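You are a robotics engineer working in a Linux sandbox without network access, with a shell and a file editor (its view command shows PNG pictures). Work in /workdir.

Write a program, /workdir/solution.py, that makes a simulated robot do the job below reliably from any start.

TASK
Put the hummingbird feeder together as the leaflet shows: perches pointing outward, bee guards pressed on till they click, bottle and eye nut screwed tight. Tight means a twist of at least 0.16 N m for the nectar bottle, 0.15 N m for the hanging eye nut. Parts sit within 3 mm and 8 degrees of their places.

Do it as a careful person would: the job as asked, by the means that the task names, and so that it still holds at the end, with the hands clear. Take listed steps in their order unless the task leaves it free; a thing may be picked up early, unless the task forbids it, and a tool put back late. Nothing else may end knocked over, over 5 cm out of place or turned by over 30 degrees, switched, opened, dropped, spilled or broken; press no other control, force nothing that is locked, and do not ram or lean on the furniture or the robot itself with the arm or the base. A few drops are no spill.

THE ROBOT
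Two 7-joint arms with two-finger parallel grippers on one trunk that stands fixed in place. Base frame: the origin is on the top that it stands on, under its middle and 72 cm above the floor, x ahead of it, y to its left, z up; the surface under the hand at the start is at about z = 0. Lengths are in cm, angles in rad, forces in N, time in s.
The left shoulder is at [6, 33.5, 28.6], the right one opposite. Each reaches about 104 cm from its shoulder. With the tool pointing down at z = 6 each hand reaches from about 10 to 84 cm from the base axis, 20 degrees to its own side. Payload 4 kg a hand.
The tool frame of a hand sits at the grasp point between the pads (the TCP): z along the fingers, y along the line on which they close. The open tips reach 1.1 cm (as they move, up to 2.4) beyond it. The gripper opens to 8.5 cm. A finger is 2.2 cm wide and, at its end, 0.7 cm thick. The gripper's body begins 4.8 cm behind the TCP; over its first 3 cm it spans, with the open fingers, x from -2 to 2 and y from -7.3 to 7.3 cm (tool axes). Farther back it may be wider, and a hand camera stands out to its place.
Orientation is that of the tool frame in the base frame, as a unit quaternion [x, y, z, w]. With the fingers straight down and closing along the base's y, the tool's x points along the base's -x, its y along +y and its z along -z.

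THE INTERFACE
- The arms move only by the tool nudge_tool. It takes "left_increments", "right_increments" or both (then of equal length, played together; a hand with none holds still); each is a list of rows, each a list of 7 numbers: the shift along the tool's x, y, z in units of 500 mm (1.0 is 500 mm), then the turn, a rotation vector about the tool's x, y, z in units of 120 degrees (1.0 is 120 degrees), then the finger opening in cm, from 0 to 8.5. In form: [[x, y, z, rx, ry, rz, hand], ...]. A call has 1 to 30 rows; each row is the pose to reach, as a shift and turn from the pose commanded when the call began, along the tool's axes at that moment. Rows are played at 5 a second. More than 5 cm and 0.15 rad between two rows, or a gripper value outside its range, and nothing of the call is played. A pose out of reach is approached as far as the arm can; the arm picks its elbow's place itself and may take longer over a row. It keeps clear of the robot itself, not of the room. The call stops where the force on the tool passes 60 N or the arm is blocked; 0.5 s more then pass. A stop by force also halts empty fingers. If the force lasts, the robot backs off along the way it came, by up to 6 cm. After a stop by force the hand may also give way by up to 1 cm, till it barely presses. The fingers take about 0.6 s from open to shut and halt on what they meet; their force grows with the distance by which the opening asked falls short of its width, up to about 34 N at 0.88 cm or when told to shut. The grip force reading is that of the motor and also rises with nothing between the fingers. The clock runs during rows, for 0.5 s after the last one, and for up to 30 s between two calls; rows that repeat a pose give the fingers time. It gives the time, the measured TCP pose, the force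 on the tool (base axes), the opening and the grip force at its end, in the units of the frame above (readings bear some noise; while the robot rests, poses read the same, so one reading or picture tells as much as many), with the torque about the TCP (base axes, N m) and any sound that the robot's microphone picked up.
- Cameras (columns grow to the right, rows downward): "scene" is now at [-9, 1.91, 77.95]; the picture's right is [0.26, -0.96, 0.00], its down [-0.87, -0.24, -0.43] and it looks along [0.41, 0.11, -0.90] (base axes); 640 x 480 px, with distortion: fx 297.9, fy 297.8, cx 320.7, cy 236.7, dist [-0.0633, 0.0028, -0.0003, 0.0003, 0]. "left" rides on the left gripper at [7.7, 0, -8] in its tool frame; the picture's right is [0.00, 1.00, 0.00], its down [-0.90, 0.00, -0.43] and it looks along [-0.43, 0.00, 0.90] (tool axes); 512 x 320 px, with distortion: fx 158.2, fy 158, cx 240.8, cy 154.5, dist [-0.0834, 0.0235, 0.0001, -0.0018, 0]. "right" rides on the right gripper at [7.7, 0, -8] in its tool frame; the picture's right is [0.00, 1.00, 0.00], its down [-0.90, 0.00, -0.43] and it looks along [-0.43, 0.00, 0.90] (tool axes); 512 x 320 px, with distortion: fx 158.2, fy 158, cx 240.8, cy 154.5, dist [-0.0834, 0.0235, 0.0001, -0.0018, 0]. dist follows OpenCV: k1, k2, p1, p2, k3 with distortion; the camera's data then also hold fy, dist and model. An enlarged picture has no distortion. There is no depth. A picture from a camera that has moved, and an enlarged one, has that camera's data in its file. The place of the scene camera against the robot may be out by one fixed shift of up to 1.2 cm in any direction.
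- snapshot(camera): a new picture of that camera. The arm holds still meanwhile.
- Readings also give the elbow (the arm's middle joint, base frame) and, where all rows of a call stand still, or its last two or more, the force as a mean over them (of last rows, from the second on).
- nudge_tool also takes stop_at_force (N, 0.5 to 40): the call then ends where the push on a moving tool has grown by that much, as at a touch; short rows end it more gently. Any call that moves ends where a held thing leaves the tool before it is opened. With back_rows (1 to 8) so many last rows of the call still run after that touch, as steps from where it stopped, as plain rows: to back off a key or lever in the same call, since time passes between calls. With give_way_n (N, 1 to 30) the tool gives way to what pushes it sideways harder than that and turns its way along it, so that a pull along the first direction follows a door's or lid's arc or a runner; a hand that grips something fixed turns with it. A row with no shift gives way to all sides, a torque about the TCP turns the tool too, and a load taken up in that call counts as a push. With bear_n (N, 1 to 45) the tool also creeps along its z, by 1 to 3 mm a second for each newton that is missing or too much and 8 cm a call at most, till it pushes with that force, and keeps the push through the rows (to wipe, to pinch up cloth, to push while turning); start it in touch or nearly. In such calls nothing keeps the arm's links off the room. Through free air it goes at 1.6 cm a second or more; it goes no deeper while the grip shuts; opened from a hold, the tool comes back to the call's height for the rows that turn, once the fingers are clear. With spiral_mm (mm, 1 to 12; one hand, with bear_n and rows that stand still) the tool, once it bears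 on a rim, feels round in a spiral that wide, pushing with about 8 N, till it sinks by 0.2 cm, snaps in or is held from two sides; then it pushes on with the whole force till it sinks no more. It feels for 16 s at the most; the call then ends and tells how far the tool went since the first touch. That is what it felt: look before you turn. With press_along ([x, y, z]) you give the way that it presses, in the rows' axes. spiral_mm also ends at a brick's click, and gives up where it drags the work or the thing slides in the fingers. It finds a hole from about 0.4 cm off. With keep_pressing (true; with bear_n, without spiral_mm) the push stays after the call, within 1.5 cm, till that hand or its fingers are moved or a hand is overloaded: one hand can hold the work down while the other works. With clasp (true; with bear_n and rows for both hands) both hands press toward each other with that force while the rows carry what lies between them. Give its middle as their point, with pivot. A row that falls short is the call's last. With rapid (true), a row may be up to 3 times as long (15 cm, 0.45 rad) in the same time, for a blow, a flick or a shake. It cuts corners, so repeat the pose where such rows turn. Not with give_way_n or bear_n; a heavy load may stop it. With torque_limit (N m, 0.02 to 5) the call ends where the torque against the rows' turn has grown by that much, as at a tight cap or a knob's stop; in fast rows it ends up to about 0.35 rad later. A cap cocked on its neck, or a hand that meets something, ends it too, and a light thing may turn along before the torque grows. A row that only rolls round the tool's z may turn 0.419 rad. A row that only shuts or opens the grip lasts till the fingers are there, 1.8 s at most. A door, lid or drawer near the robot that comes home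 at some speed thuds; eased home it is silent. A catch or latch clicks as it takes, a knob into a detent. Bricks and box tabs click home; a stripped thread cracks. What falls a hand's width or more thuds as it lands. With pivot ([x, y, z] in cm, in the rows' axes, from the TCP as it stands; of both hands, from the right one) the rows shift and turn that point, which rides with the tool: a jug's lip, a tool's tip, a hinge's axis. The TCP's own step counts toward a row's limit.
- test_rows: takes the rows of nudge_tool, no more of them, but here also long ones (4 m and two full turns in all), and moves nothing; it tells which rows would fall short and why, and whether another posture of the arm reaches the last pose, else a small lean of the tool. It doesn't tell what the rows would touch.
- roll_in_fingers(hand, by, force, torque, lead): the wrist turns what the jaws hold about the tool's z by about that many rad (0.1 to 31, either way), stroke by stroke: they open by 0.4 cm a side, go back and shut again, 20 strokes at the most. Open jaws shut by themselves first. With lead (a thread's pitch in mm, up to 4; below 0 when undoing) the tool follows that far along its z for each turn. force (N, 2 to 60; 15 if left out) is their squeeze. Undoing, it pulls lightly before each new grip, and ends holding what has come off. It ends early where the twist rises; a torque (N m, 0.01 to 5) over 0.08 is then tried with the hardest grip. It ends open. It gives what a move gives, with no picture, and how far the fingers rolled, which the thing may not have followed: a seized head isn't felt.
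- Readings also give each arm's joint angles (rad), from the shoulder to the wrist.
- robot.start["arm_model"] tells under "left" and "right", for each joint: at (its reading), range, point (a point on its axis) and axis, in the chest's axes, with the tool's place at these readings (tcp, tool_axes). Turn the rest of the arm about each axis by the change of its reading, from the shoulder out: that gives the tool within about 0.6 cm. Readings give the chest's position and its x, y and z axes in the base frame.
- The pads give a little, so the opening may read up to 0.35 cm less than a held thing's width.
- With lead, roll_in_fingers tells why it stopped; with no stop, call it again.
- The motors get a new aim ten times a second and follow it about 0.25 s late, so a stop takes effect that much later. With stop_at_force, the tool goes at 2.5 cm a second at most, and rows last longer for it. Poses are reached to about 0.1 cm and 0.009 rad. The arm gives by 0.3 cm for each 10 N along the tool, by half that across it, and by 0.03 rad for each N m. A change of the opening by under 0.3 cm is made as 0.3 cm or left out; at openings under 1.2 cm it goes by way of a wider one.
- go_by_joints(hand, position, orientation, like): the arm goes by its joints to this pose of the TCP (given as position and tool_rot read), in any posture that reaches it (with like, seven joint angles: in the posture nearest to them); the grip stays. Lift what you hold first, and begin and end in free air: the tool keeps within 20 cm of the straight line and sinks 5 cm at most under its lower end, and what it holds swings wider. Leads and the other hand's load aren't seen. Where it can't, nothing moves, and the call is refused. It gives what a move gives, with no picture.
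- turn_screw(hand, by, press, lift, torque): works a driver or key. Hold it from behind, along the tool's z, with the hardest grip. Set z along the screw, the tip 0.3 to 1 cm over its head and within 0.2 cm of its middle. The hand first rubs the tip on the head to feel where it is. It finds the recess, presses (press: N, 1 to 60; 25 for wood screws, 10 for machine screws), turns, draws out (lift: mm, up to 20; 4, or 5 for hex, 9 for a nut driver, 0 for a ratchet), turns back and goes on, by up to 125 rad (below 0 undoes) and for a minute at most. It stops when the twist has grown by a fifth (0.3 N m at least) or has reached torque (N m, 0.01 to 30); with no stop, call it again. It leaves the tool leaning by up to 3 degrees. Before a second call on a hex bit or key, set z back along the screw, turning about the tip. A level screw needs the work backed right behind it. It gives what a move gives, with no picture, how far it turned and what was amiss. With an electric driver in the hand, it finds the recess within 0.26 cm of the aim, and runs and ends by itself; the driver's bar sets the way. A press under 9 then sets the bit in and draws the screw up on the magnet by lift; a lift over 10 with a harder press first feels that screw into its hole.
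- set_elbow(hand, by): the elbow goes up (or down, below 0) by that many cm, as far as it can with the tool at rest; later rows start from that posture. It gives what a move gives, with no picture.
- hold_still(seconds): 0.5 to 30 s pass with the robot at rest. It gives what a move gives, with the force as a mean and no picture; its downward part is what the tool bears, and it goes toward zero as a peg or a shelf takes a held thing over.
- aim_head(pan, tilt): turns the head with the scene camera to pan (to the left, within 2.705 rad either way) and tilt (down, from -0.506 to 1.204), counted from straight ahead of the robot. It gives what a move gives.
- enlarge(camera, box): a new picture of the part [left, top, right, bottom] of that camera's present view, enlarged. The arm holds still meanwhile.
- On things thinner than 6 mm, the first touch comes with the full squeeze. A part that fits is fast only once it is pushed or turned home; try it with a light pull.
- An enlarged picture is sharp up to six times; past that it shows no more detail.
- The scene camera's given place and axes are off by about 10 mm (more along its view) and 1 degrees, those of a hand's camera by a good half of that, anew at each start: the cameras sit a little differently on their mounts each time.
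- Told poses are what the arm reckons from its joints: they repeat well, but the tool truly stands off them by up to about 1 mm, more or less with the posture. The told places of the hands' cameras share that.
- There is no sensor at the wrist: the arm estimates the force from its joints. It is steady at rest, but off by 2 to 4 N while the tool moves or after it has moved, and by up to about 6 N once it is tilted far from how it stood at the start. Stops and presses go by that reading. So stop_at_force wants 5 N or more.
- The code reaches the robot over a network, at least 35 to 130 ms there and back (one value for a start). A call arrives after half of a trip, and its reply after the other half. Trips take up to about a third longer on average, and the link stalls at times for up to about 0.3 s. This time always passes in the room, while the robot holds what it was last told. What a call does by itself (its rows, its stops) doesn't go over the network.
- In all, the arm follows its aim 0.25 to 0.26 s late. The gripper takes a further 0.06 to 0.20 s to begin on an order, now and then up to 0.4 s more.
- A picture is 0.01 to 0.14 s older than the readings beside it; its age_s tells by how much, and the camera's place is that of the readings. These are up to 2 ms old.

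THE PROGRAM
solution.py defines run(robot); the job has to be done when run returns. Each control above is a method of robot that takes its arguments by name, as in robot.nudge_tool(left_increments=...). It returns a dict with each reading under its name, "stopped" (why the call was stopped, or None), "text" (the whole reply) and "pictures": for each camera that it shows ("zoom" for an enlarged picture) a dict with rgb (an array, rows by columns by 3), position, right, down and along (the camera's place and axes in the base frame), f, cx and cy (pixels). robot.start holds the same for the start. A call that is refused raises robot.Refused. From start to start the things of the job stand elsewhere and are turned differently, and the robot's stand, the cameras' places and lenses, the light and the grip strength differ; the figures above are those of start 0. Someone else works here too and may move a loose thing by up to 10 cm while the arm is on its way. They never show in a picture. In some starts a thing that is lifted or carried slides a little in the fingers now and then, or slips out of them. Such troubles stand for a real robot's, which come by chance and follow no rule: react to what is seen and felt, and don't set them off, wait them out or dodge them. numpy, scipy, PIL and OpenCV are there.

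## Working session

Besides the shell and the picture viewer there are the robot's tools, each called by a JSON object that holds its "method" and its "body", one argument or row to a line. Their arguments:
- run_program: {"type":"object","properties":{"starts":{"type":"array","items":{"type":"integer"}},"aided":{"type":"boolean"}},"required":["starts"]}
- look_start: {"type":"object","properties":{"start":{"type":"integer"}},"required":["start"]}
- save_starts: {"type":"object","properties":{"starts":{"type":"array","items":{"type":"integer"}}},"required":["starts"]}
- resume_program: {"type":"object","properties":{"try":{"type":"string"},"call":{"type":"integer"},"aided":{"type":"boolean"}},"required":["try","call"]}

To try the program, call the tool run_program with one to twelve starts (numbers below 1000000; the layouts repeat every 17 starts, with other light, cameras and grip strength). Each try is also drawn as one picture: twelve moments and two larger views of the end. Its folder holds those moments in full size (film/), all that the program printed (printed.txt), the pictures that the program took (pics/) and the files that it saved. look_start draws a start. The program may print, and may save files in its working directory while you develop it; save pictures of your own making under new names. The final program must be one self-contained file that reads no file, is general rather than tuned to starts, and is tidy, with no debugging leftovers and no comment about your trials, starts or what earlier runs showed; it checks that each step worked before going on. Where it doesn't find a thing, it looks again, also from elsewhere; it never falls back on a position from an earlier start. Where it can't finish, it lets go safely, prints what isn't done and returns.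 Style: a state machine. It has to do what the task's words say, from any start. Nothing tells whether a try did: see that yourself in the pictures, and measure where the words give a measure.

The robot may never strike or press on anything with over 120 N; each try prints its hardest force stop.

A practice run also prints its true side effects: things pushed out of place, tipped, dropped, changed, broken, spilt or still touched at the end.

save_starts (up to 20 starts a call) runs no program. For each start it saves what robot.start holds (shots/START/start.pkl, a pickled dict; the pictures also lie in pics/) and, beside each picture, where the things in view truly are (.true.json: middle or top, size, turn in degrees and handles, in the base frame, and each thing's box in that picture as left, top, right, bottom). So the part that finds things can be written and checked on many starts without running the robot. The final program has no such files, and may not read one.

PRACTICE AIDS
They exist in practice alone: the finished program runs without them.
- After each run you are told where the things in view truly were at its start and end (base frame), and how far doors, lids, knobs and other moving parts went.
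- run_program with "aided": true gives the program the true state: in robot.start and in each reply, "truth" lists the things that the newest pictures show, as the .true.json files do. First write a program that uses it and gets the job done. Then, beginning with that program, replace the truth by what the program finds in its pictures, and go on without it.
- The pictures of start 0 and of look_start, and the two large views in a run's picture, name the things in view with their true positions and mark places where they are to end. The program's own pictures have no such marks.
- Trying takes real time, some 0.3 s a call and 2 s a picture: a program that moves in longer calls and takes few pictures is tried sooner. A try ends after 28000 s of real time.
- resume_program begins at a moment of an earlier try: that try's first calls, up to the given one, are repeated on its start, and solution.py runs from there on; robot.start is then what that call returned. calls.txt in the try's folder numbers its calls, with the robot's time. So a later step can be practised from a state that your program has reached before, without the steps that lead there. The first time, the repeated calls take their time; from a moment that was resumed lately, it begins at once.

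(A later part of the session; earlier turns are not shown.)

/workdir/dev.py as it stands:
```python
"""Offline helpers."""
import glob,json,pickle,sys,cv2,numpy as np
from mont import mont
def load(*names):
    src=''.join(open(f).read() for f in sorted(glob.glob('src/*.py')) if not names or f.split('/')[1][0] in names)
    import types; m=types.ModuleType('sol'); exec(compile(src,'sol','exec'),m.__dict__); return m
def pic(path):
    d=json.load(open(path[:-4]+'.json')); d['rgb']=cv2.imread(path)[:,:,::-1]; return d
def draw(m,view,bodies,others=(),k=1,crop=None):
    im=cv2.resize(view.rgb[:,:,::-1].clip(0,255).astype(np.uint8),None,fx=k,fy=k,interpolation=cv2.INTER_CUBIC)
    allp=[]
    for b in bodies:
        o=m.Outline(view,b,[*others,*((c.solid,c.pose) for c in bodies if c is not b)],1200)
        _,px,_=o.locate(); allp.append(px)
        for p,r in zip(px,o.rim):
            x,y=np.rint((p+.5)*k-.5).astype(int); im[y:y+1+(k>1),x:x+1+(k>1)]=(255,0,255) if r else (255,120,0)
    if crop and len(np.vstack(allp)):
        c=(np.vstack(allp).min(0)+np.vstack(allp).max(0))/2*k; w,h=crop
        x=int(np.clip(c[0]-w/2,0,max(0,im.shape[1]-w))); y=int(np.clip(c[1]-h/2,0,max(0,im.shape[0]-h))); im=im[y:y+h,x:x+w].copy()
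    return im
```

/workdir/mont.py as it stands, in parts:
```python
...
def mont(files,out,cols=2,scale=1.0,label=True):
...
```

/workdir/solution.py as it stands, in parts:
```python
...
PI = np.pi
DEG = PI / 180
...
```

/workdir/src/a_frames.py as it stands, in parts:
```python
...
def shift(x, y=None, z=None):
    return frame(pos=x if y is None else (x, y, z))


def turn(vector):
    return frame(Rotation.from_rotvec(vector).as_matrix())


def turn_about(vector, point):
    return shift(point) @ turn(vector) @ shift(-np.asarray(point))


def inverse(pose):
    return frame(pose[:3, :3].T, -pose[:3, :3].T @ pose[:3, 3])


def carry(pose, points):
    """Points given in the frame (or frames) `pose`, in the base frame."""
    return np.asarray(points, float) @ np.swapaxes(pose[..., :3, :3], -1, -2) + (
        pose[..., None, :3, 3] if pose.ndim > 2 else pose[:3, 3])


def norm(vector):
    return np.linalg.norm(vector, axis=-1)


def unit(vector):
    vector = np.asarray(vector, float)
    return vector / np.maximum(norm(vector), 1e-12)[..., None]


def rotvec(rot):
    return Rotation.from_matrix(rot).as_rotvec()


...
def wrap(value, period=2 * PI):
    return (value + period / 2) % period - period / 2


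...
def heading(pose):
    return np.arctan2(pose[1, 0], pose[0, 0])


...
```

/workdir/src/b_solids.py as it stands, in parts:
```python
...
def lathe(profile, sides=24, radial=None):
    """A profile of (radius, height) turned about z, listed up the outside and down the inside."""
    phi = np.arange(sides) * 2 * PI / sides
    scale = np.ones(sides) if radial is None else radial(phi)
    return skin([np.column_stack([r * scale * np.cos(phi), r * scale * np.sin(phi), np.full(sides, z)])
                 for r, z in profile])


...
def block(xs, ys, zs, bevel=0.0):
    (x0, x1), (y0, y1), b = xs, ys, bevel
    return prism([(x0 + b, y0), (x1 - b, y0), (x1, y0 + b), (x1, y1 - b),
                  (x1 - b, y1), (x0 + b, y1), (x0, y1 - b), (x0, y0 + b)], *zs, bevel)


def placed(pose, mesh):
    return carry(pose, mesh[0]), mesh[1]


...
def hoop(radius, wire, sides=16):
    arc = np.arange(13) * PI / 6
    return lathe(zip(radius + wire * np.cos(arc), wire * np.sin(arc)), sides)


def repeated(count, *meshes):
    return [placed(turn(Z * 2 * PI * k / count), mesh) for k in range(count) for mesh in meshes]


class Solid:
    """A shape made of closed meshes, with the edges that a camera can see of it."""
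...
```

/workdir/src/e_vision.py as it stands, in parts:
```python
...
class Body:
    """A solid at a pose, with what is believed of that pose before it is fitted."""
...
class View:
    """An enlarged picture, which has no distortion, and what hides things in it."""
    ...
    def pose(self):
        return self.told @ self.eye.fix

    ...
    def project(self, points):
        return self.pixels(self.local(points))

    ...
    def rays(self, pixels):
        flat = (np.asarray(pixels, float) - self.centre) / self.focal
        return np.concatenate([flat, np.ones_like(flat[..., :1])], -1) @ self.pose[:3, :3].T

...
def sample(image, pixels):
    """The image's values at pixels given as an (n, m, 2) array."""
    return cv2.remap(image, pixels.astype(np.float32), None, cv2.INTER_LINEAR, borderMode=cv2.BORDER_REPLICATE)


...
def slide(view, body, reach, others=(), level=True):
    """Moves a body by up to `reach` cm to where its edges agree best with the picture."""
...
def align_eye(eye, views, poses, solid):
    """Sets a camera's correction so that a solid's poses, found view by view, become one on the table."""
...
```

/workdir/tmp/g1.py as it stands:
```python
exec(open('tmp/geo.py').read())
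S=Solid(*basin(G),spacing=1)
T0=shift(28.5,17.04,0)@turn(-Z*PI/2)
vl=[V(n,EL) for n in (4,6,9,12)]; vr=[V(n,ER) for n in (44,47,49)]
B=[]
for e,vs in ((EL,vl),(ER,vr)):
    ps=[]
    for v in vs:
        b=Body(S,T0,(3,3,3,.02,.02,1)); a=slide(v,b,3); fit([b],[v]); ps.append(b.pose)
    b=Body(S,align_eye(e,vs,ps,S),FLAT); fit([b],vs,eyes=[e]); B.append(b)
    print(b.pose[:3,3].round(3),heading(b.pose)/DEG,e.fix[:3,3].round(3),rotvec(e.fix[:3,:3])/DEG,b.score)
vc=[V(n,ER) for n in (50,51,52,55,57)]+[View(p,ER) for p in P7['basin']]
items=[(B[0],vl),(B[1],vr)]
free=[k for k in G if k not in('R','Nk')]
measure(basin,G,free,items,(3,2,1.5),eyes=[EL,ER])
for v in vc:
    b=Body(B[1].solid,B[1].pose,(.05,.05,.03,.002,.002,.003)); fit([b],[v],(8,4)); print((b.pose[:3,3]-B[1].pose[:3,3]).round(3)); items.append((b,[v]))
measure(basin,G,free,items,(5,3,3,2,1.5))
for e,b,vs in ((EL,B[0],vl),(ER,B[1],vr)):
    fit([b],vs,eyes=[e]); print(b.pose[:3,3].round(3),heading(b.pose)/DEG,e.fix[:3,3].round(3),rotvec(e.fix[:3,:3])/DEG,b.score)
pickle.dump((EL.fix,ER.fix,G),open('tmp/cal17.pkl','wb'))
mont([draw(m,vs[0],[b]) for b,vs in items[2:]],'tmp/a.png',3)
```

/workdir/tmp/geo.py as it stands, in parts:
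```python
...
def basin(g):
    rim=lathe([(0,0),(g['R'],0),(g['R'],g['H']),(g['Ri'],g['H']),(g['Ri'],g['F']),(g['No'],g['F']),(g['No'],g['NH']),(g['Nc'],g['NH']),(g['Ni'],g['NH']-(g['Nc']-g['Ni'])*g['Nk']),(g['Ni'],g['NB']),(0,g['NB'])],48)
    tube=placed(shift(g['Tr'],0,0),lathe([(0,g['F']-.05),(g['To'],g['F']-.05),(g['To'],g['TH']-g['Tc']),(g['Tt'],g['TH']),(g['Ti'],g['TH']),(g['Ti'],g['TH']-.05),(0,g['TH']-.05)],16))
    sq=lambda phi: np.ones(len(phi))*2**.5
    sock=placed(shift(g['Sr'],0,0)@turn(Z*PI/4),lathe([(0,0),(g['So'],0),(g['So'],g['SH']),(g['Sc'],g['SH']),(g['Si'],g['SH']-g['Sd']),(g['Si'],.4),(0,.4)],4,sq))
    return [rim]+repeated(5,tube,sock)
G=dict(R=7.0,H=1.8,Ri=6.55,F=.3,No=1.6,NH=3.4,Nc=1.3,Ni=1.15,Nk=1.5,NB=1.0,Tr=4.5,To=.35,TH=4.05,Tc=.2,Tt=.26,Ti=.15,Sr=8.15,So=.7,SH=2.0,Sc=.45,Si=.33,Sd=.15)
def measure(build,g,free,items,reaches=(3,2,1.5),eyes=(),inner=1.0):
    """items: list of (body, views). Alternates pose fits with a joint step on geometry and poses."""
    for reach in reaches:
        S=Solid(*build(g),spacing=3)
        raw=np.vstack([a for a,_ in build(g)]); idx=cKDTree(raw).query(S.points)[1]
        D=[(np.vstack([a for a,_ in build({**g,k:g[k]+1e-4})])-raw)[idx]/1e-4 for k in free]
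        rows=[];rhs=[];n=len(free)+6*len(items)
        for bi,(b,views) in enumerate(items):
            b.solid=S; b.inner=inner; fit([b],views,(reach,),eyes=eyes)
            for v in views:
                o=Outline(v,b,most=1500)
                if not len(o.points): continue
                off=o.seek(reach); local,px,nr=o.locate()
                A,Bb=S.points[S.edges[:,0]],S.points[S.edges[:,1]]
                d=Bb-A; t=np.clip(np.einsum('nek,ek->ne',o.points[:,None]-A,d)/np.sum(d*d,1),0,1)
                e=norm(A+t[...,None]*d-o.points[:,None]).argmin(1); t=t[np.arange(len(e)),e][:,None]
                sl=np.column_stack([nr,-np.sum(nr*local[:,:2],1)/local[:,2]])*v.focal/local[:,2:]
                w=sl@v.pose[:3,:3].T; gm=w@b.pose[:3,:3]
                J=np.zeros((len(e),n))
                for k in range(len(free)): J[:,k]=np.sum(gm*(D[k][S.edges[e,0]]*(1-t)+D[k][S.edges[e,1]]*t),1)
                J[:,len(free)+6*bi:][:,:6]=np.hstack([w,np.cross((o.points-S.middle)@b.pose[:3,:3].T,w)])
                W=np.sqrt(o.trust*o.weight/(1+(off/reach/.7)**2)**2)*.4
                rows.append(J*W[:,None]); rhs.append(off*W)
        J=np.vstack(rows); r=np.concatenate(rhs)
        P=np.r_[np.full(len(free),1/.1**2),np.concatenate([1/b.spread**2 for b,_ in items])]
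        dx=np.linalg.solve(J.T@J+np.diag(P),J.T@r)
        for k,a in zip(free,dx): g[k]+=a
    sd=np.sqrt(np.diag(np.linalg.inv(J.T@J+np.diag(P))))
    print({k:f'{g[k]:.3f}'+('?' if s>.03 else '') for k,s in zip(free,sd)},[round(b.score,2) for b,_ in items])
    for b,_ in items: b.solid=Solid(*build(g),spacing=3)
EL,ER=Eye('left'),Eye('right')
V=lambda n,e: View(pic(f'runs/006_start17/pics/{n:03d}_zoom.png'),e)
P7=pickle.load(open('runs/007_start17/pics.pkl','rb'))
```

View /workdir/tmp/a.png

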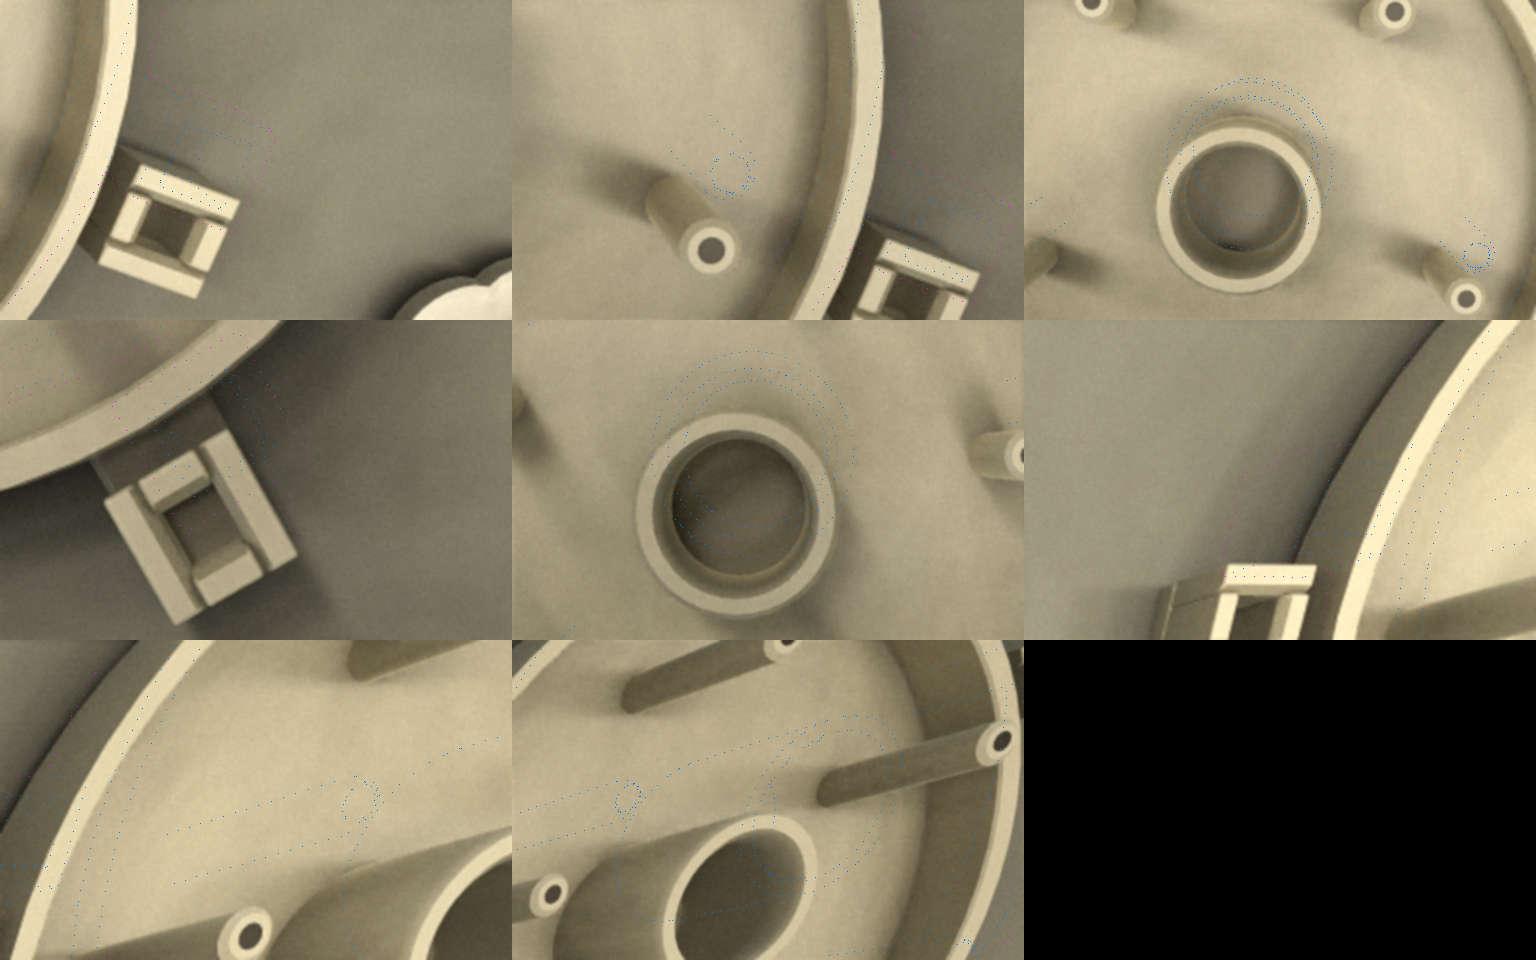

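```bash
cd /workdir; python3 - <<'E'
s=open('tmp/geo.py').read()
s=s.replace("rows=[];rhs=[];n=len(free)+6*len(items)","rows=[];rhs=[];n=len(free)+6*len(items)+6*len(eyes)")
s=s.replace("fit([b],views,(reach,),eyes=eyes)","fit([b],views,(reach,))")
s=s.replace("                W=np.sqrt(","                if v.eye in eyes: J[:,len(free)+6*len(items)+6*eyes.index(v.eye):][:,:6]=-np.hstack([sl,np.cross(local,sl)])\n                W=np.sqrt(")
s=s.replace("for b,_ in items])]\n        dx=np.linalg.solve(J.T@J+np.diag(P),J.T@r)\n","""for b,_ in items]+[1/e.spread**2 for e in eyes])]
        dx=np.linalg.solve(J.T@J+np.diag(P),J.T@r)
        ch=dx[len(free):].reshape(-1,2,3)
        for (b,_),(mv,tw) in zip(items,ch): b.pose=shift(mv)@turn_about(tw,carry(b.pose,S.middle))@b.pose
        for e,(mv,tw) in zip(eyes,ch[len(items):]): e.fix=e.fix@shift(mv)@turn(tw)
""")
s=s.replace("    P[0]","    P[0]")
open('tmp/geo.py','w').write(s)
s=open('tmp/g1.py').read()
a=s.index("items=[(B[0]"); b=s.index("for e,b,vs in ((EL,B[0],vl),(ER,B[1],vr)):\n    fit([b],vs,eyes=[e]); print")
s=s[:a]+'''items=[(B[0],vl),(B[1],vr)]
free=[k for k in G if k not in('Nk',)]
G.update(Si=.34,Ti=.15)
for v in vc:
    b=Body(B[1].solid,B[1].pose); slide(v,b,.4); b=Body(b.solid,b.pose,(.1,.1,.1,.002,.002,.003)); fit([b],[v],(8,4)); print((b.pose[:3,3]-B[1].pose[:3,3]).round(3)); items.append((b,[v]))
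measure(basin,G,free,items,(5,3,3))
ps=[B[1].pose]*3+[b.pose for b,_ in items[2:]]
fit([B[1]],vr+vc,(10,6,4),eyes=[ER])
it2=[(B[0],vl),(B[1],vr+vc)]
measure(basin,G,free,it2,(5,4,3,3,2,2,2,2),eyes=[EL,ER])
vr=vr+vc
'''+s[b:]
s=s.replace("[draw(m,vs[0],[b]) for b,vs in items[2:]]","[draw(m,v,[B[1]],k=1.01) for v in vc]")
open('tmp/g1.py','w').write(s)
E
python3 tmp/g1.py
```

```text
[2.8432e+01 1.6882e+01 1.0000e-03] -90.03477333284934 [-0.029  0.059  0.336] [ 0.08103126 -0.22796512 -0.25259969] 0.664895393167363
[28.558 16.955  0.   ] -90.40643467707362 [ 0.094 -0.427 -0.564] [1.14512644 0.49503156 0.20866065] 0.6586992429504079
[ 0.035  0.386 -0.013]
[-0.049 -0.187 -0.496]
[ 0.004 -0.029  0.042]
[ 0.034 -0.02   0.133]
[-0.007 -0.019 -0.043]
[ 0.131  0.38  -0.308]
[ 0.067  0.464 -0.54 ]
[ 0.32  -0.387  0.541]
{'R': '6.979', 'H': '1.829', 'Ri': '6.574', 'F': '0.212', 'No': '1.576', 'NH': '3.380', 'Nc': '1.317', 'Ni': '1.206', 'NB': '0.760?', 'Tr': '4.552', 'To': '0.363', 'TH': '4.041', 'Tc': '0.291?', 'Tt': '0.261', 'Ti': '0.209', 'Sr': '8.075', 'So': '0.705', 'SH': '1.879', 'Sc': '0.431', 'Si': '0.341', 'Sd': '0.225?'} [0.74, 0.73, 0.49, 0.66, 0.67, 0.85, 0.91, 0.57, 0.62, 0.6]
{'R': '7.015', 'H': '1.841', 'Ri': '6.601', 'F': '0.201', 'No': '1.599', 'NH': '3.255', 'Nc': '1.335', 'Ni': '1.242', 'NB': '0.375?', 'Tr': '4.596', 'To': '0.373', 'TH': '3.961', 'Tc': '0.342?', 'Tt': '0.246', 'Ti': '0.235', 'Sr': '8.071', 'So': '0.712', 'SH': '1.868', 'Sc': '0.428', 'Si': '0.351', 'Sd': '0.125?'} [0.79, 0.5]
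[2.8432e+01 1.6883e+01 1.0000e-03] -89.88272541150437 [-0.006 -0.062  0.172] [-0.26348657 -0.24911653 -0.4091649 ] 0.784888344999867
[2.8540e+01 1.6951e+01 7.0000e-03] -89.80130949670801 [ 0.063 -0.493 -0.68 ] [ 0.96308445  0.59045883 -0.2394763 ] 0.5166917828254837
```

View /workdir/tmp/a.png

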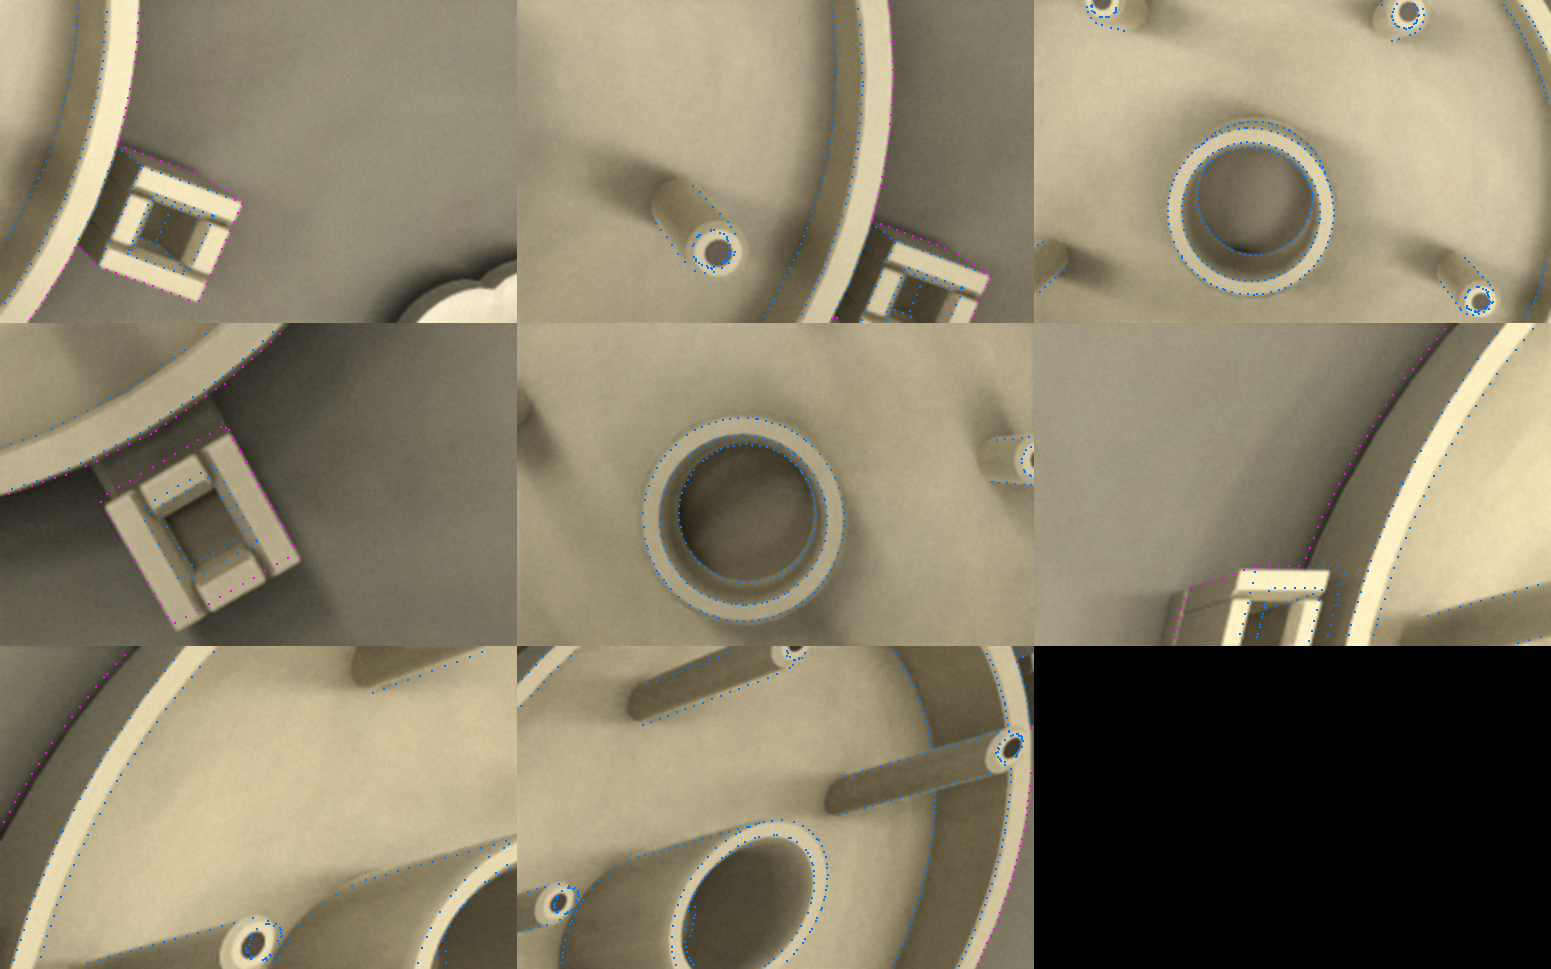

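```bash
cd /workdir; cat >> tmp/geo.py <<'E'
def rectify(v,T,half,ppc,grid=.5):
    """Picture of the plane z=0 of frame T, with a grid."""
    n=int(2*half*ppc); a=(np.arange(n)+.5)/ppc-half
    P=np.stack([*np.meshgrid(a,-a),np.zeros((n,n))],-1)
    im=sample(v.rgb,v.project(carry(T,P.reshape(-1,3))).reshape(n,n,2))[:,:,::-1].clip(0,255).astype(np.uint8).copy()
    for g in np.arange(-np.floor(half/grid)*grid,half,grid):
        for h in np.arange(-np.floor(half/grid)*grid,half,grid):
            cv2.drawMarker(im,(int((g+half)*ppc),int((h+half)*ppc)),(0,0,255) if abs(g)<1e-6 or abs(h)<1e-6 else (255,80,0),0,4)
    return im
def tri(pairs):
    A=0;b=0
    for v,px in pairs:
        d=unit(v.rays(px)); M=np.eye(3)-np.outer(d,d); A=A+M; b=b+M@v.pose[:3,3]
    P=np.linalg.solve(A,b); return P,[round(float(norm(v.project(P)-px)),1) for v,px in pairs]
E
cat > tmp/g2.py <<'E'
exec(open('tmp/geo.py').read())
EL.fix,ER.fix,G=pickle.load(open('tmp/cal17.pkl','rb'))
T=shift(28.54,16.95,0)@turn(-Z*PI/2)
v50,v51,v52,v55,v57=[V(n,ER) for n in (50,51,52,55,57)]; a,b,c=[View(p,ER) for p in P7['basin']]
loc=lambda r:(carry(inverse(T),r[0]).round(3),r[1])
print('tube',loc(tri([(v51,(199,250)),(b,(250,296))])))
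print('sock',loc(tri([(v50,(239,202)),(v55,(176,304)),(a,(203,245))])),loc(tri([(v50,(141,165)),(v55,(104,181)),(a,(292,246))])))
print('neck',loc(tri([(v52,(215,210)),(v57,(224,194)),(c,(229,256))])))
mont([rectify(v51,T@shift(4.6,0,4.05),1,200,.2),rectify(b,T@shift(4.6,0,4.05),1,200,.2),rectify(v55,T@shift(8.1,0,2),1,200,.2),rectify(v50,T@shift(8.1,0,2),1,200,.2),rectify(v57,T@shift(0,0,3.3),2,100,.4),rectify(c,T@shift(0,0,3.3),2,100,.4)],'tmp/a.png',3)
E
python3 tmp/g2.py
```

```text
tube (array([4.707, 0.017, 3.92 ]), [2.6, 2.7])
sock (array([ 8.904, -0.207,  1.706]), [68.3, 46.1, 33.0]) (array([ 7.477, -0.204,  1.742]), [69.4, 47.9, 32.9])
neck (array([ 3.000e-03, -2.000e-02,  3.252e+00]), [1.1, 2.3, 2.6])
```

View /workdir/tmp/a.png

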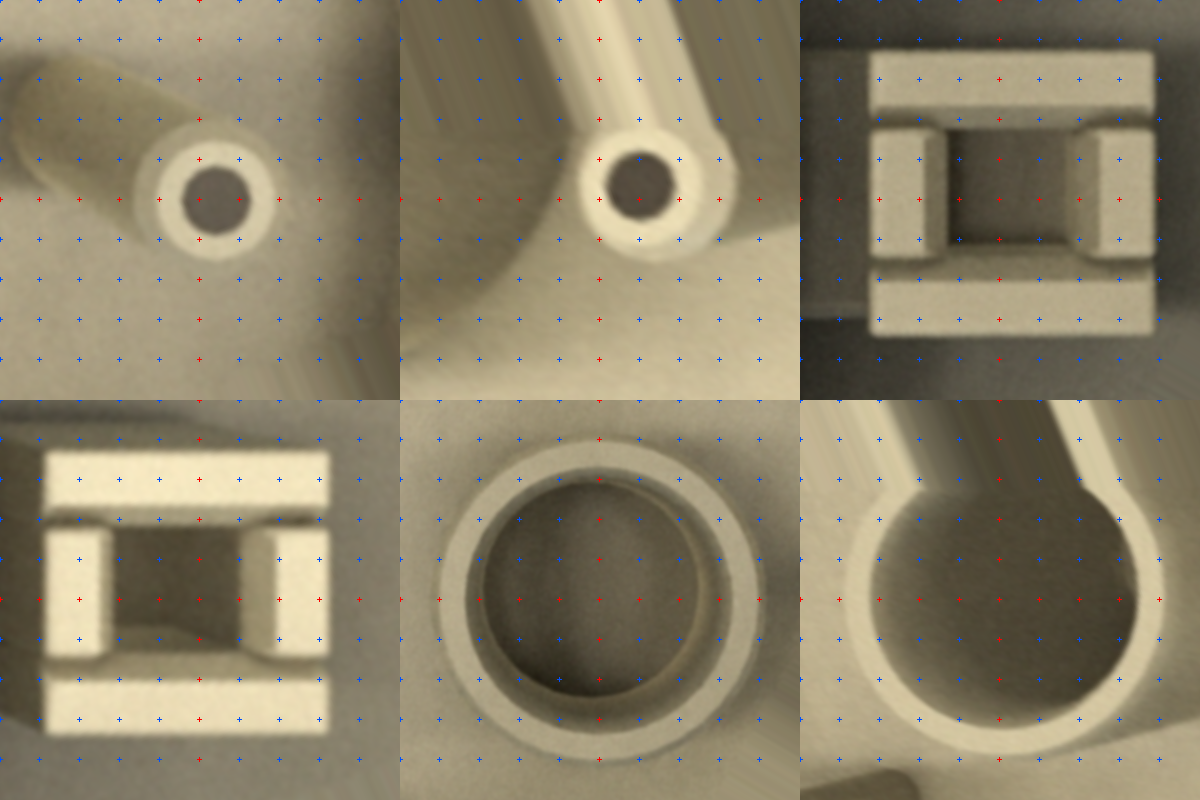

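```bash
cd /workdir; cat > tmp/g3.py <<'E'
exec(open('tmp/geo.py').read())
EL.fix,ER.fix,G=pickle.load(open('tmp/cal17.pkl','rb'))
G.update(Tr=4.65,TH=4.0,Tt=.3,Ti=.17,To=.39,Tc=.12,So=.715,Sc=.44,Si=.325,Sd=.15,Sr=8.15,SH=1.9,Nc=1.34,Ni=1.2,NH=3.25)
S=Solid(*basin(G),spacing=3)
T0=shift(28.5,17.0,0)@turn(-Z*PI/2)
E0=Eye('left'); ES=Eye('scene')
v0=[View(pic(f'runs/004_start0/pics/{n:03d}_zoom.png'),E0) for n in (2,4,7,9,11,14,16,18,21,23)]
vl=[V(n,EL) for n in (4,6,9,12)]; vr=[V(n,ER) for n in (44,47,49)]
vs=[View(pic('runs/003_start0/pics/010_zoom.png'),ES)]
items=[]
for v in v0+vl+vr+vs+[V(52,ER),View(P7['basin'][2],ER)]:
    b=Body(S,T0); slide(v,b,3 if v.eye in (E0,ES) else .3); b=Body(S,b.pose,(3,3,3,.02,.02,1)); fit([b],[v],(6,4,2)); items.append((b,[v]))
free=[k for k in G if k not in('Nk','Sr','Ti','Tt','Tc','Sd','Si','Sc')]
measure(basin,G,free,items,(3,3,2,2,2,1.5,1.5))
S=items[0][0].solid
for e in (E0,EL,ER):
    its=[(b,v[0]) for b,v in items[:17] if v[0].eye is e]
    T=align_eye(e,[v for _,v in its],[b.pose for b,_ in its],S)
    print(T[:3,3].round(3),heading(T)/DEG,e.fix[:3,3].round(3),(rotvec(e.fix[:3,:3])/DEG).round(2))
    bb=Body(S,T,FLAT); fit([bb],[v for _,v in its],eyes=[e]); print(bb.pose[:3,3].round(3),heading(bb.pose)/DEG,e.fix[:3,3].round(3),(rotvec(e.fix[:3,:3])/DEG).round(2),bb.score)
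    for _,v in its:
        b=Body(S,bb.pose,(3,3,3,.02,.02,1)); fit([b],[v]); print('   ',(b.pose[:3,3]-bb.pose[:3,3]).round(3),(rotvec(b.pose[:3,:3]@bb.pose[:3,:3].T)/DEG).round(2))
pickle.dump((EL.fix,ER.fix,G),open('tmp/cal17b.pkl','wb'))
mont([draw(m,items[i][1][0],[items[i][0]],k=1.5,crop=(760,700)) for i in (17,19)],'tmp/a.png',3)
E
python3 tmp/g3.py
```

```text
{'R': '7.023', 'H': '2.024', 'Ri': '6.622', 'F': '0.333', 'No': '1.602', 'NH': '3.442', 'Nc': '1.330', 'Ni': '1.314', 'NB': '0.193?', 'Tr': '4.694', 'To': '0.367', 'TH': '4.138', 'So': '0.726', 'SH': '1.824'} [0.78, 0.79, 0.81, 0.81, 0.84, 0.78, 0.81, 0.8, 0.79, 0.82, 0.82, 0.82, 0.84, 0.83, 0.79, 0.8, 0.81, 0.79, 0.74, 0.75]
[28.503 17.148  0.   ] -89.88372814484279 [ 0.858 -0.324  0.032] [0.32 0.5  0.11]
[2.8495e+01 1.7150e+01 1.8000e-02] -89.63510847962588 [ 0.82  -0.357  0.013] [ 0.24  0.64 -0.1 ] 0.7338146623393919
    [ 0.025 -0.039 -0.023] [ 0.02 -0.18  0.04]
    [ 0.008  0.014 -0.014] [ 0.04 -0.12  0.06]
    [ 0.003  0.009 -0.006] [ 0.11 -0.02 -0.05]
    [-0.008  0.    -0.008] [ 0.17  0.18 -0.02]
    [ 0.009 -0.004  0.003] [ 0.05  0.06 -0.04]
    [-0.017 -0.011  0.005] [-0.05  0.2   0.03]
    [-0.013 -0.007  0.005] [0.09 0.15 0.02]
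    [-0.006  0.018 -0.003] [-0.06  0.09  0.  ]
    [-0.     0.004 -0.014] [-0.12  0.17  0.02]
    [ 0.004  0.005 -0.007] [ 0.04 -0.12  0.  ]
[28.434 16.886  0.   ] -90.1798430435681 [ 0.002 -0.039 -0.044] [-0.32 -0.33 -0.11]
[2.8432e+01 1.6886e+01 1.0000e-03] -89.83807121011208 [-0.005 -0.061 -0.051] [-0.37 -0.25 -0.44] 0.7942850471932942
    [0.018 0.025 0.006] [ 0.07 -0.09 -0.04]
    [-0.021 -0.03   0.006] [-0.08  0.03 -0.  ]
    [0.021 0.009 0.006] [-0.03 -0.02  0.02]
    [-0.02  -0.01  -0.007] [ 0.01 -0.07  0.04]
[28.557 16.959  0.   ] -90.33052802824353 [ 0.143 -0.52  -0.948] [0.77 0.39 0.11]
[28.557 16.96  -0.   ] -90.47389403766836 [ 0.129 -0.504 -0.942] [0.82 0.41 0.26] 0.7850960353511177
    [-0.009  0.003 -0.008] [-0.01 -0.1   0.  ]
    [0.011 0.015 0.003] [ 0.04  0.04 -0.01]
    [-0.001 -0.014 -0.003] [0.08 0.12 0.  ]
```

View /workdir/tmp/a.png

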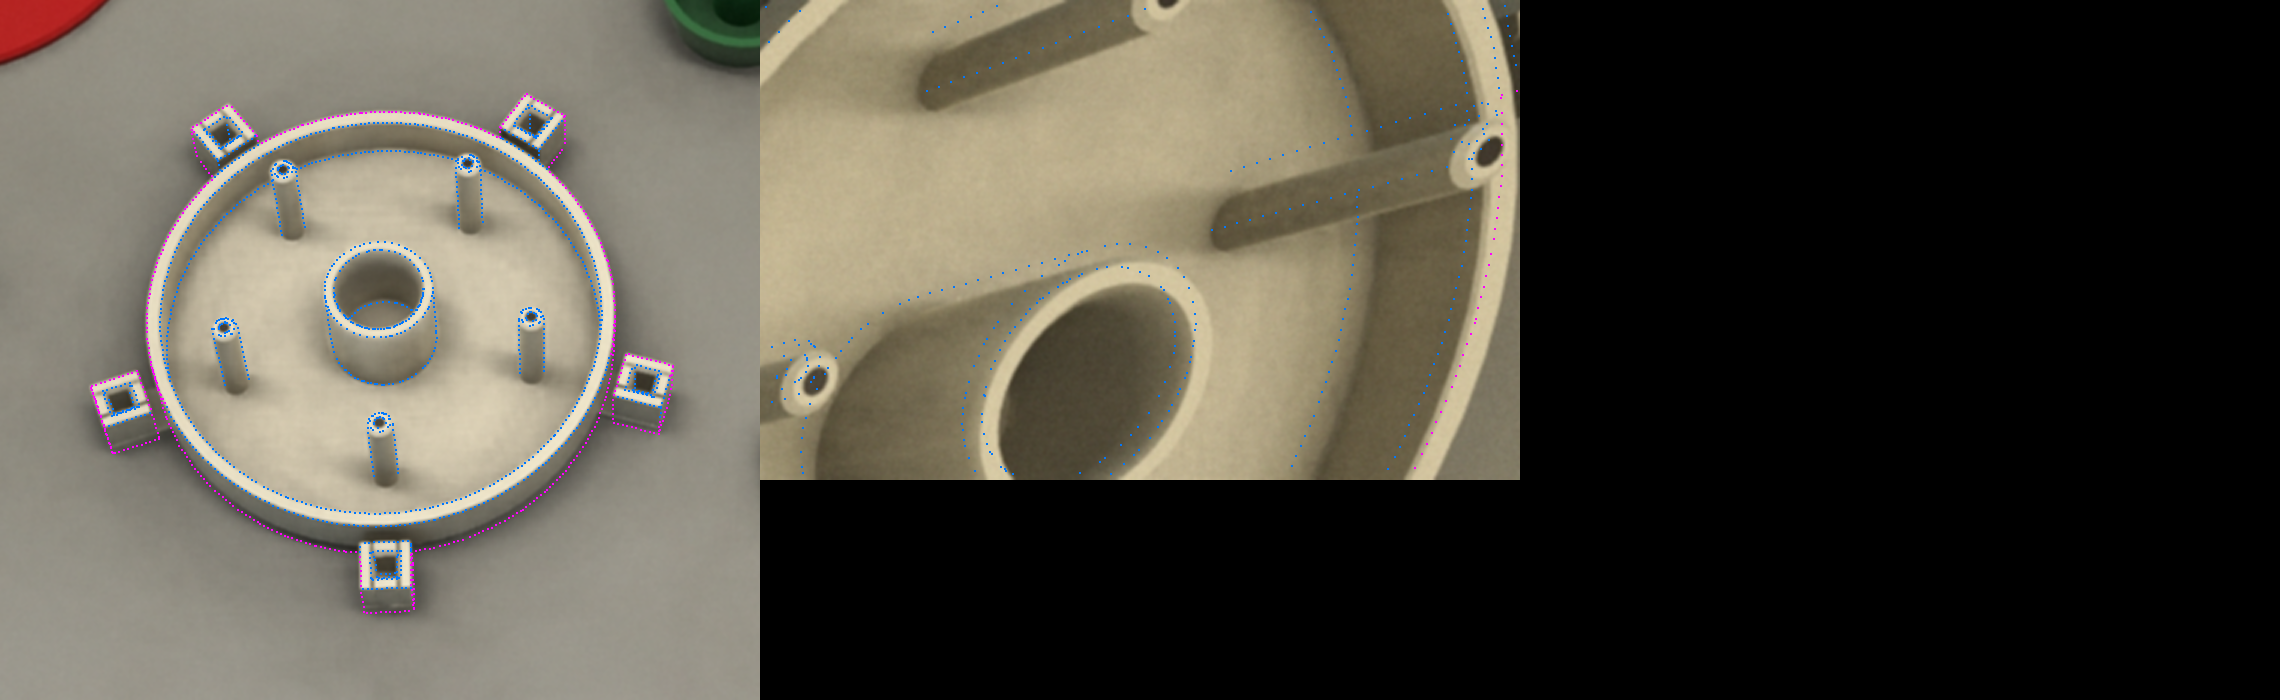

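```bash
cd /workdir; cat >> tmp/geo.py <<'E'
def petals(d,rp):
    def f(phi):
        a=wrap(phi,2*PI/5); return d*np.cos(a)+np.sqrt(rp**2-(d*np.sin(a))**2)
    return f
def flower(g):
    return [lathe([(.4,0),(1,0),(1,g['H']),(.4,g['H']),(.4,0)],40,petals(g['d'],g['rp'])),
            lathe([(g['Ri'],0),(g['Ro'],0),(g['Ro'],g['HH']),(g['Rc'],g['HH']),(g['Ri'],g['HH']-g['c']),(g['Ri'],0)],24)]
def cover(g):
    hole=placed(shift(g['Tr'],0,0),lathe([(g['h']+.1,0.001),(g['h']+.1,g['T']-.001),(g['h'],g['T']-.001),(g['h'],0.001),(g['h']+.1,0.001)],16))
    return [lathe([(g['Ci'],0),(g['R'],0),(g['R'],g['T']),(g['Co'],g['T']),(g['Co'],g['H']),(g['Ci'],g['H']),(g['Ci'],0)],48)]+repeated(5,placed(shift(g['Tr'],0,0),lathe([(0,g['T']-.01),(g['h'],g['T']-.01),(g['h'],g['T']+.01),(0,g['T']+.01)],16)))
def moat(g):
    return [lathe([(g['Ti'],0),(g['B'],0),(g['R'],g['H']),(g['Ri'],g['H']),(g['Bi'],g['F']),(g['To'],g['F']),(g['To'],g['TH']),(g['Tc'],g['TH']),(g['Ti'],g['TH']-.15),(g['Ti'],0)],32)]
def guard(g):
    a=np.linspace(0,PI/2,6)
    return [lathe([(0,0),(g['R'],0),(g['R'],g['H']),(0,g['H'])],24),lathe([(0,g['H'])]+list(zip(g['D']*np.cos(a),g['H']+g['DH']*np.sin(a))),24)]
def nut(g):
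    return [lathe([(0,.9),(g['Ri'],.9),(g['Ri'],0),(g['R'],0),(g['R'],g['H']),(0,g['H'])],24),placed(shift(0,0,g['C'])@turn(Y*PI/2),hoop(g['Q'],g['W']))]
def perch(g):
    return [block((-g['bx'],g['bx']),(-g['by'],g['by']),(0,g['bz']),g['bv']),block((-g['px'],g['px']),(-g['py'],g['py']),(-g['pz'],.1),.05),rod((0,0,g['sz']),(g['L'],0,g['sz']),g['sr']),rod((g['L'],-g['W'],g['sz']),(g['L'],g['W'],g['sz']),g['br'])]
def bottle(g):
    return [lathe([(0,0),(g['Nr'],0),(g['Nr'],g['Nh']),(g['Fr'],g['Nh']),(g['Fr'],g['Fh']),(g['S0'],g['Fh']),(g['S0'],g['Z0']),(g['R'],g['Z1']),(g['R'],g['Z2']),(g['Cr'],g['Z3']),(g['Cr'],g['Z4']),(g['Sr'],g['Z4']),(g['Sr'],g['Z5']),(0,g['Z5'])],32)]
def seed(S,views,poses,reach,spread,inner=1):
    best=[]
    for T in poses:
        b=Body(S,T,None,inner); a=slide(views[0],b,reach); best.append((a,b.pose))
    best.sort(key=lambda x:-x[0]); b=Body(S,best[0][1],spread,inner); fit([b],views,(10,8,6,4,3)); return b
E
cat > tmp/g4.py <<'E'
exec(open('tmp/geo.py').read())
EL.fix,ER.fix,G=pickle.load(open('tmp/cal17b.pkl','rb'))
W=lambda n:[View(p,ER) for p in P7[n]]
out=[]
def go(build,g,vs,poses,spread,fixed=(),inner=1,per=True):
    S=Solid(*build(g),spacing=3); b=seed(S,vs,poses,1.0,spread,inner)
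    items=[(b,vs)]
    measure(build,g,[k for k in g if k not in fixed],items,(8,6,5,4),inner=inner)
    print('  ',b.pose[:3,3].round(2),Rotation.from_matrix(b.pose[:3,:3]).as_euler('ZYX',degrees=True).round(1))
    items=[(Body(b.solid,b.pose,(.06,.06,.04,.003,.003,.005),inner),[v]) for v in vs]
    measure(build,g,[k for k in g if k not in fixed],items,(5,4,3,3,2,2),inner=inner)
    out.extend(draw(m,v[0],[b],k=1.01,crop=(380,320)) for b,v in items)
go(flower,dict(d=.8,rp=.88,H=.7,Ri=.4,Ro=.8,HH=.9,Rc=.52,c=.12),W('flower'),[shift(28.45,-3.7,0)@turn(Z*a*DEG) for a in range(0,72,8)],FLAT)
go(cover,dict(R=7.2,T=.4,Tr=4.7,h=.48,Ci=1.85,Co=2.3,H=1.4),[V(15,EL),V(18,EL)],[shift(40.5,36,0)@turn(Z*55*DEG)],FLAT)
go(moat,dict(Ti=.36,B=2.1,R=2.6,H=2.2,Ri=2.3,Bi=1.85,F=.3,To=.85,TH=2.0,Tc=.5),[V(59,ER)]+W('moat'),[shift(43.2,9.5,0)],FLAT)
go(guard,dict(R=.85,H=.75,D=.8,DH=.85),W('guard2'),[shift(15.55,12.85,0)],FLAT)
go(nut,dict(Ri=.35,R=1.0,H=1.2,C=2.2,Q=.95,W=.2),W('nut'),[shift(36.3,-4.4,.75)@turn(Z*a*DEG)@turn(Y*103*DEG)@shift(0,0,-1.5) for a in range(0,360,10)],FREE)
go(perch,dict(bx=.6,by=.6,bz=1.2,bv=.1,px=.28,py=.28,pz=1.3,sz=.6,L=3.55,sr=.22,W=1.55,br=.25),[V(n,EL) for n in (23,35,38)],[shift(27.3,65.2,.7)@turn(-Z*171*DEG)@turn(Y*23*DEG)@shift(-1.6,0,0)],FREE,inner=.3)
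mont(out,'tmp/a.png',4)
E
python3 tmp/g4.py
```

```text
{'d': '0.750', 'rp': '0.996', 'H': '0.789', 'Ri': '0.404', 'Ro': '0.760', 'HH': '0.835', 'Rc': '0.512?', 'c': '0.022'} [0.36]
   [28.72 -3.9  -0.  ] [25.6 -0.2 -0.1]
{'d': '0.632', 'rp': '1.121', 'H': '0.799', 'Ri': '0.415', 'Ro': '0.753', 'HH': '0.808', 'Rc': '0.512?', 'c': '-0.014'} [0.44, 0.38]
{'R': '7.162', 'T': '0.414?', 'Tr': '4.704', 'h': '0.485', 'Ci': '1.899', 'Co': '2.294', 'H': '1.440?'} [0.93]
   [4.044e+01 3.589e+01 1.000e-02] [55.2  0.  -0.1]
{'R': '7.202', 'T': '0.287?', 'Tr': '4.730', 'h': '0.488', 'Ci': '1.917', 'Co': '2.308', 'H': '1.310?'} [0.95, 0.95]
{'Ti': '0.449', 'B': '2.100?', 'R': '2.680', 'H': '1.951?', 'Ri': '2.371', 'Bi': '1.990', 'F': '0.338?', 'To': '0.895', 'TH': '2.153?', 'Tc': '0.567'} [0.84]
   [43.22  9.43  0.27] [-2.2  0.1 -0. ]
{'Ti': '0.449', 'B': '2.100?', 'R': '2.691', 'H': '1.880?', 'Ri': '2.380', 'Bi': '1.999', 'F': '0.247?', 'To': '0.900', 'TH': '2.091?', 'Tc': '0.571'} [0.96, 0.95]
{'R': '0.843', 'H': '0.751', 'D': '0.834', 'DH': '0.729?'} [0.71]
   [15.52 12.82 -0.08] [0.1 0.3 0. ]
{'R': '0.839', 'H': '0.780', 'D': '0.839', 'DH': '0.607?'} [0.83, 0.89]
{'Ri': '0.208?', 'R': '0.988', 'H': '1.171', 'C': '2.199', 'Q': '0.981', 'W': '0.170'} [0.36]
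   [36.73 -2.64  1.08] [ 145.3   74.7 -135.5]
{'Ri': '0.052?', 'R': '0.996', 'H': '1.152', 'C': '2.191', 'Q': '0.986', 'W': '0.162'} [0.48, 0.38, 0.45]
{'bx': '0.580', 'by': '0.625', 'bz': '1.186', 'bv': '-0.005', 'px': '0.147', 'py': '0.290', 'pz': '1.304', 'sz': '0.696?', 'L': '3.416', 'sr': '0.250', 'W': '1.492', 'br': '0.307'} [0.73]
   [28.7  65.3   1.44] [-171.4   26.6   -0.5]
{'bx': '0.597', 'by': '0.627', 'bz': '1.153', 'bv': '-0.001', 'px': '0.158', 'py': '0.291', 'pz': '1.311?', 'sz': '0.662', 'L': '3.424', 'sr': '0.250', 'W': '1.494', 'br': '0.308'} [0.88, 0.88, 0.82]
```

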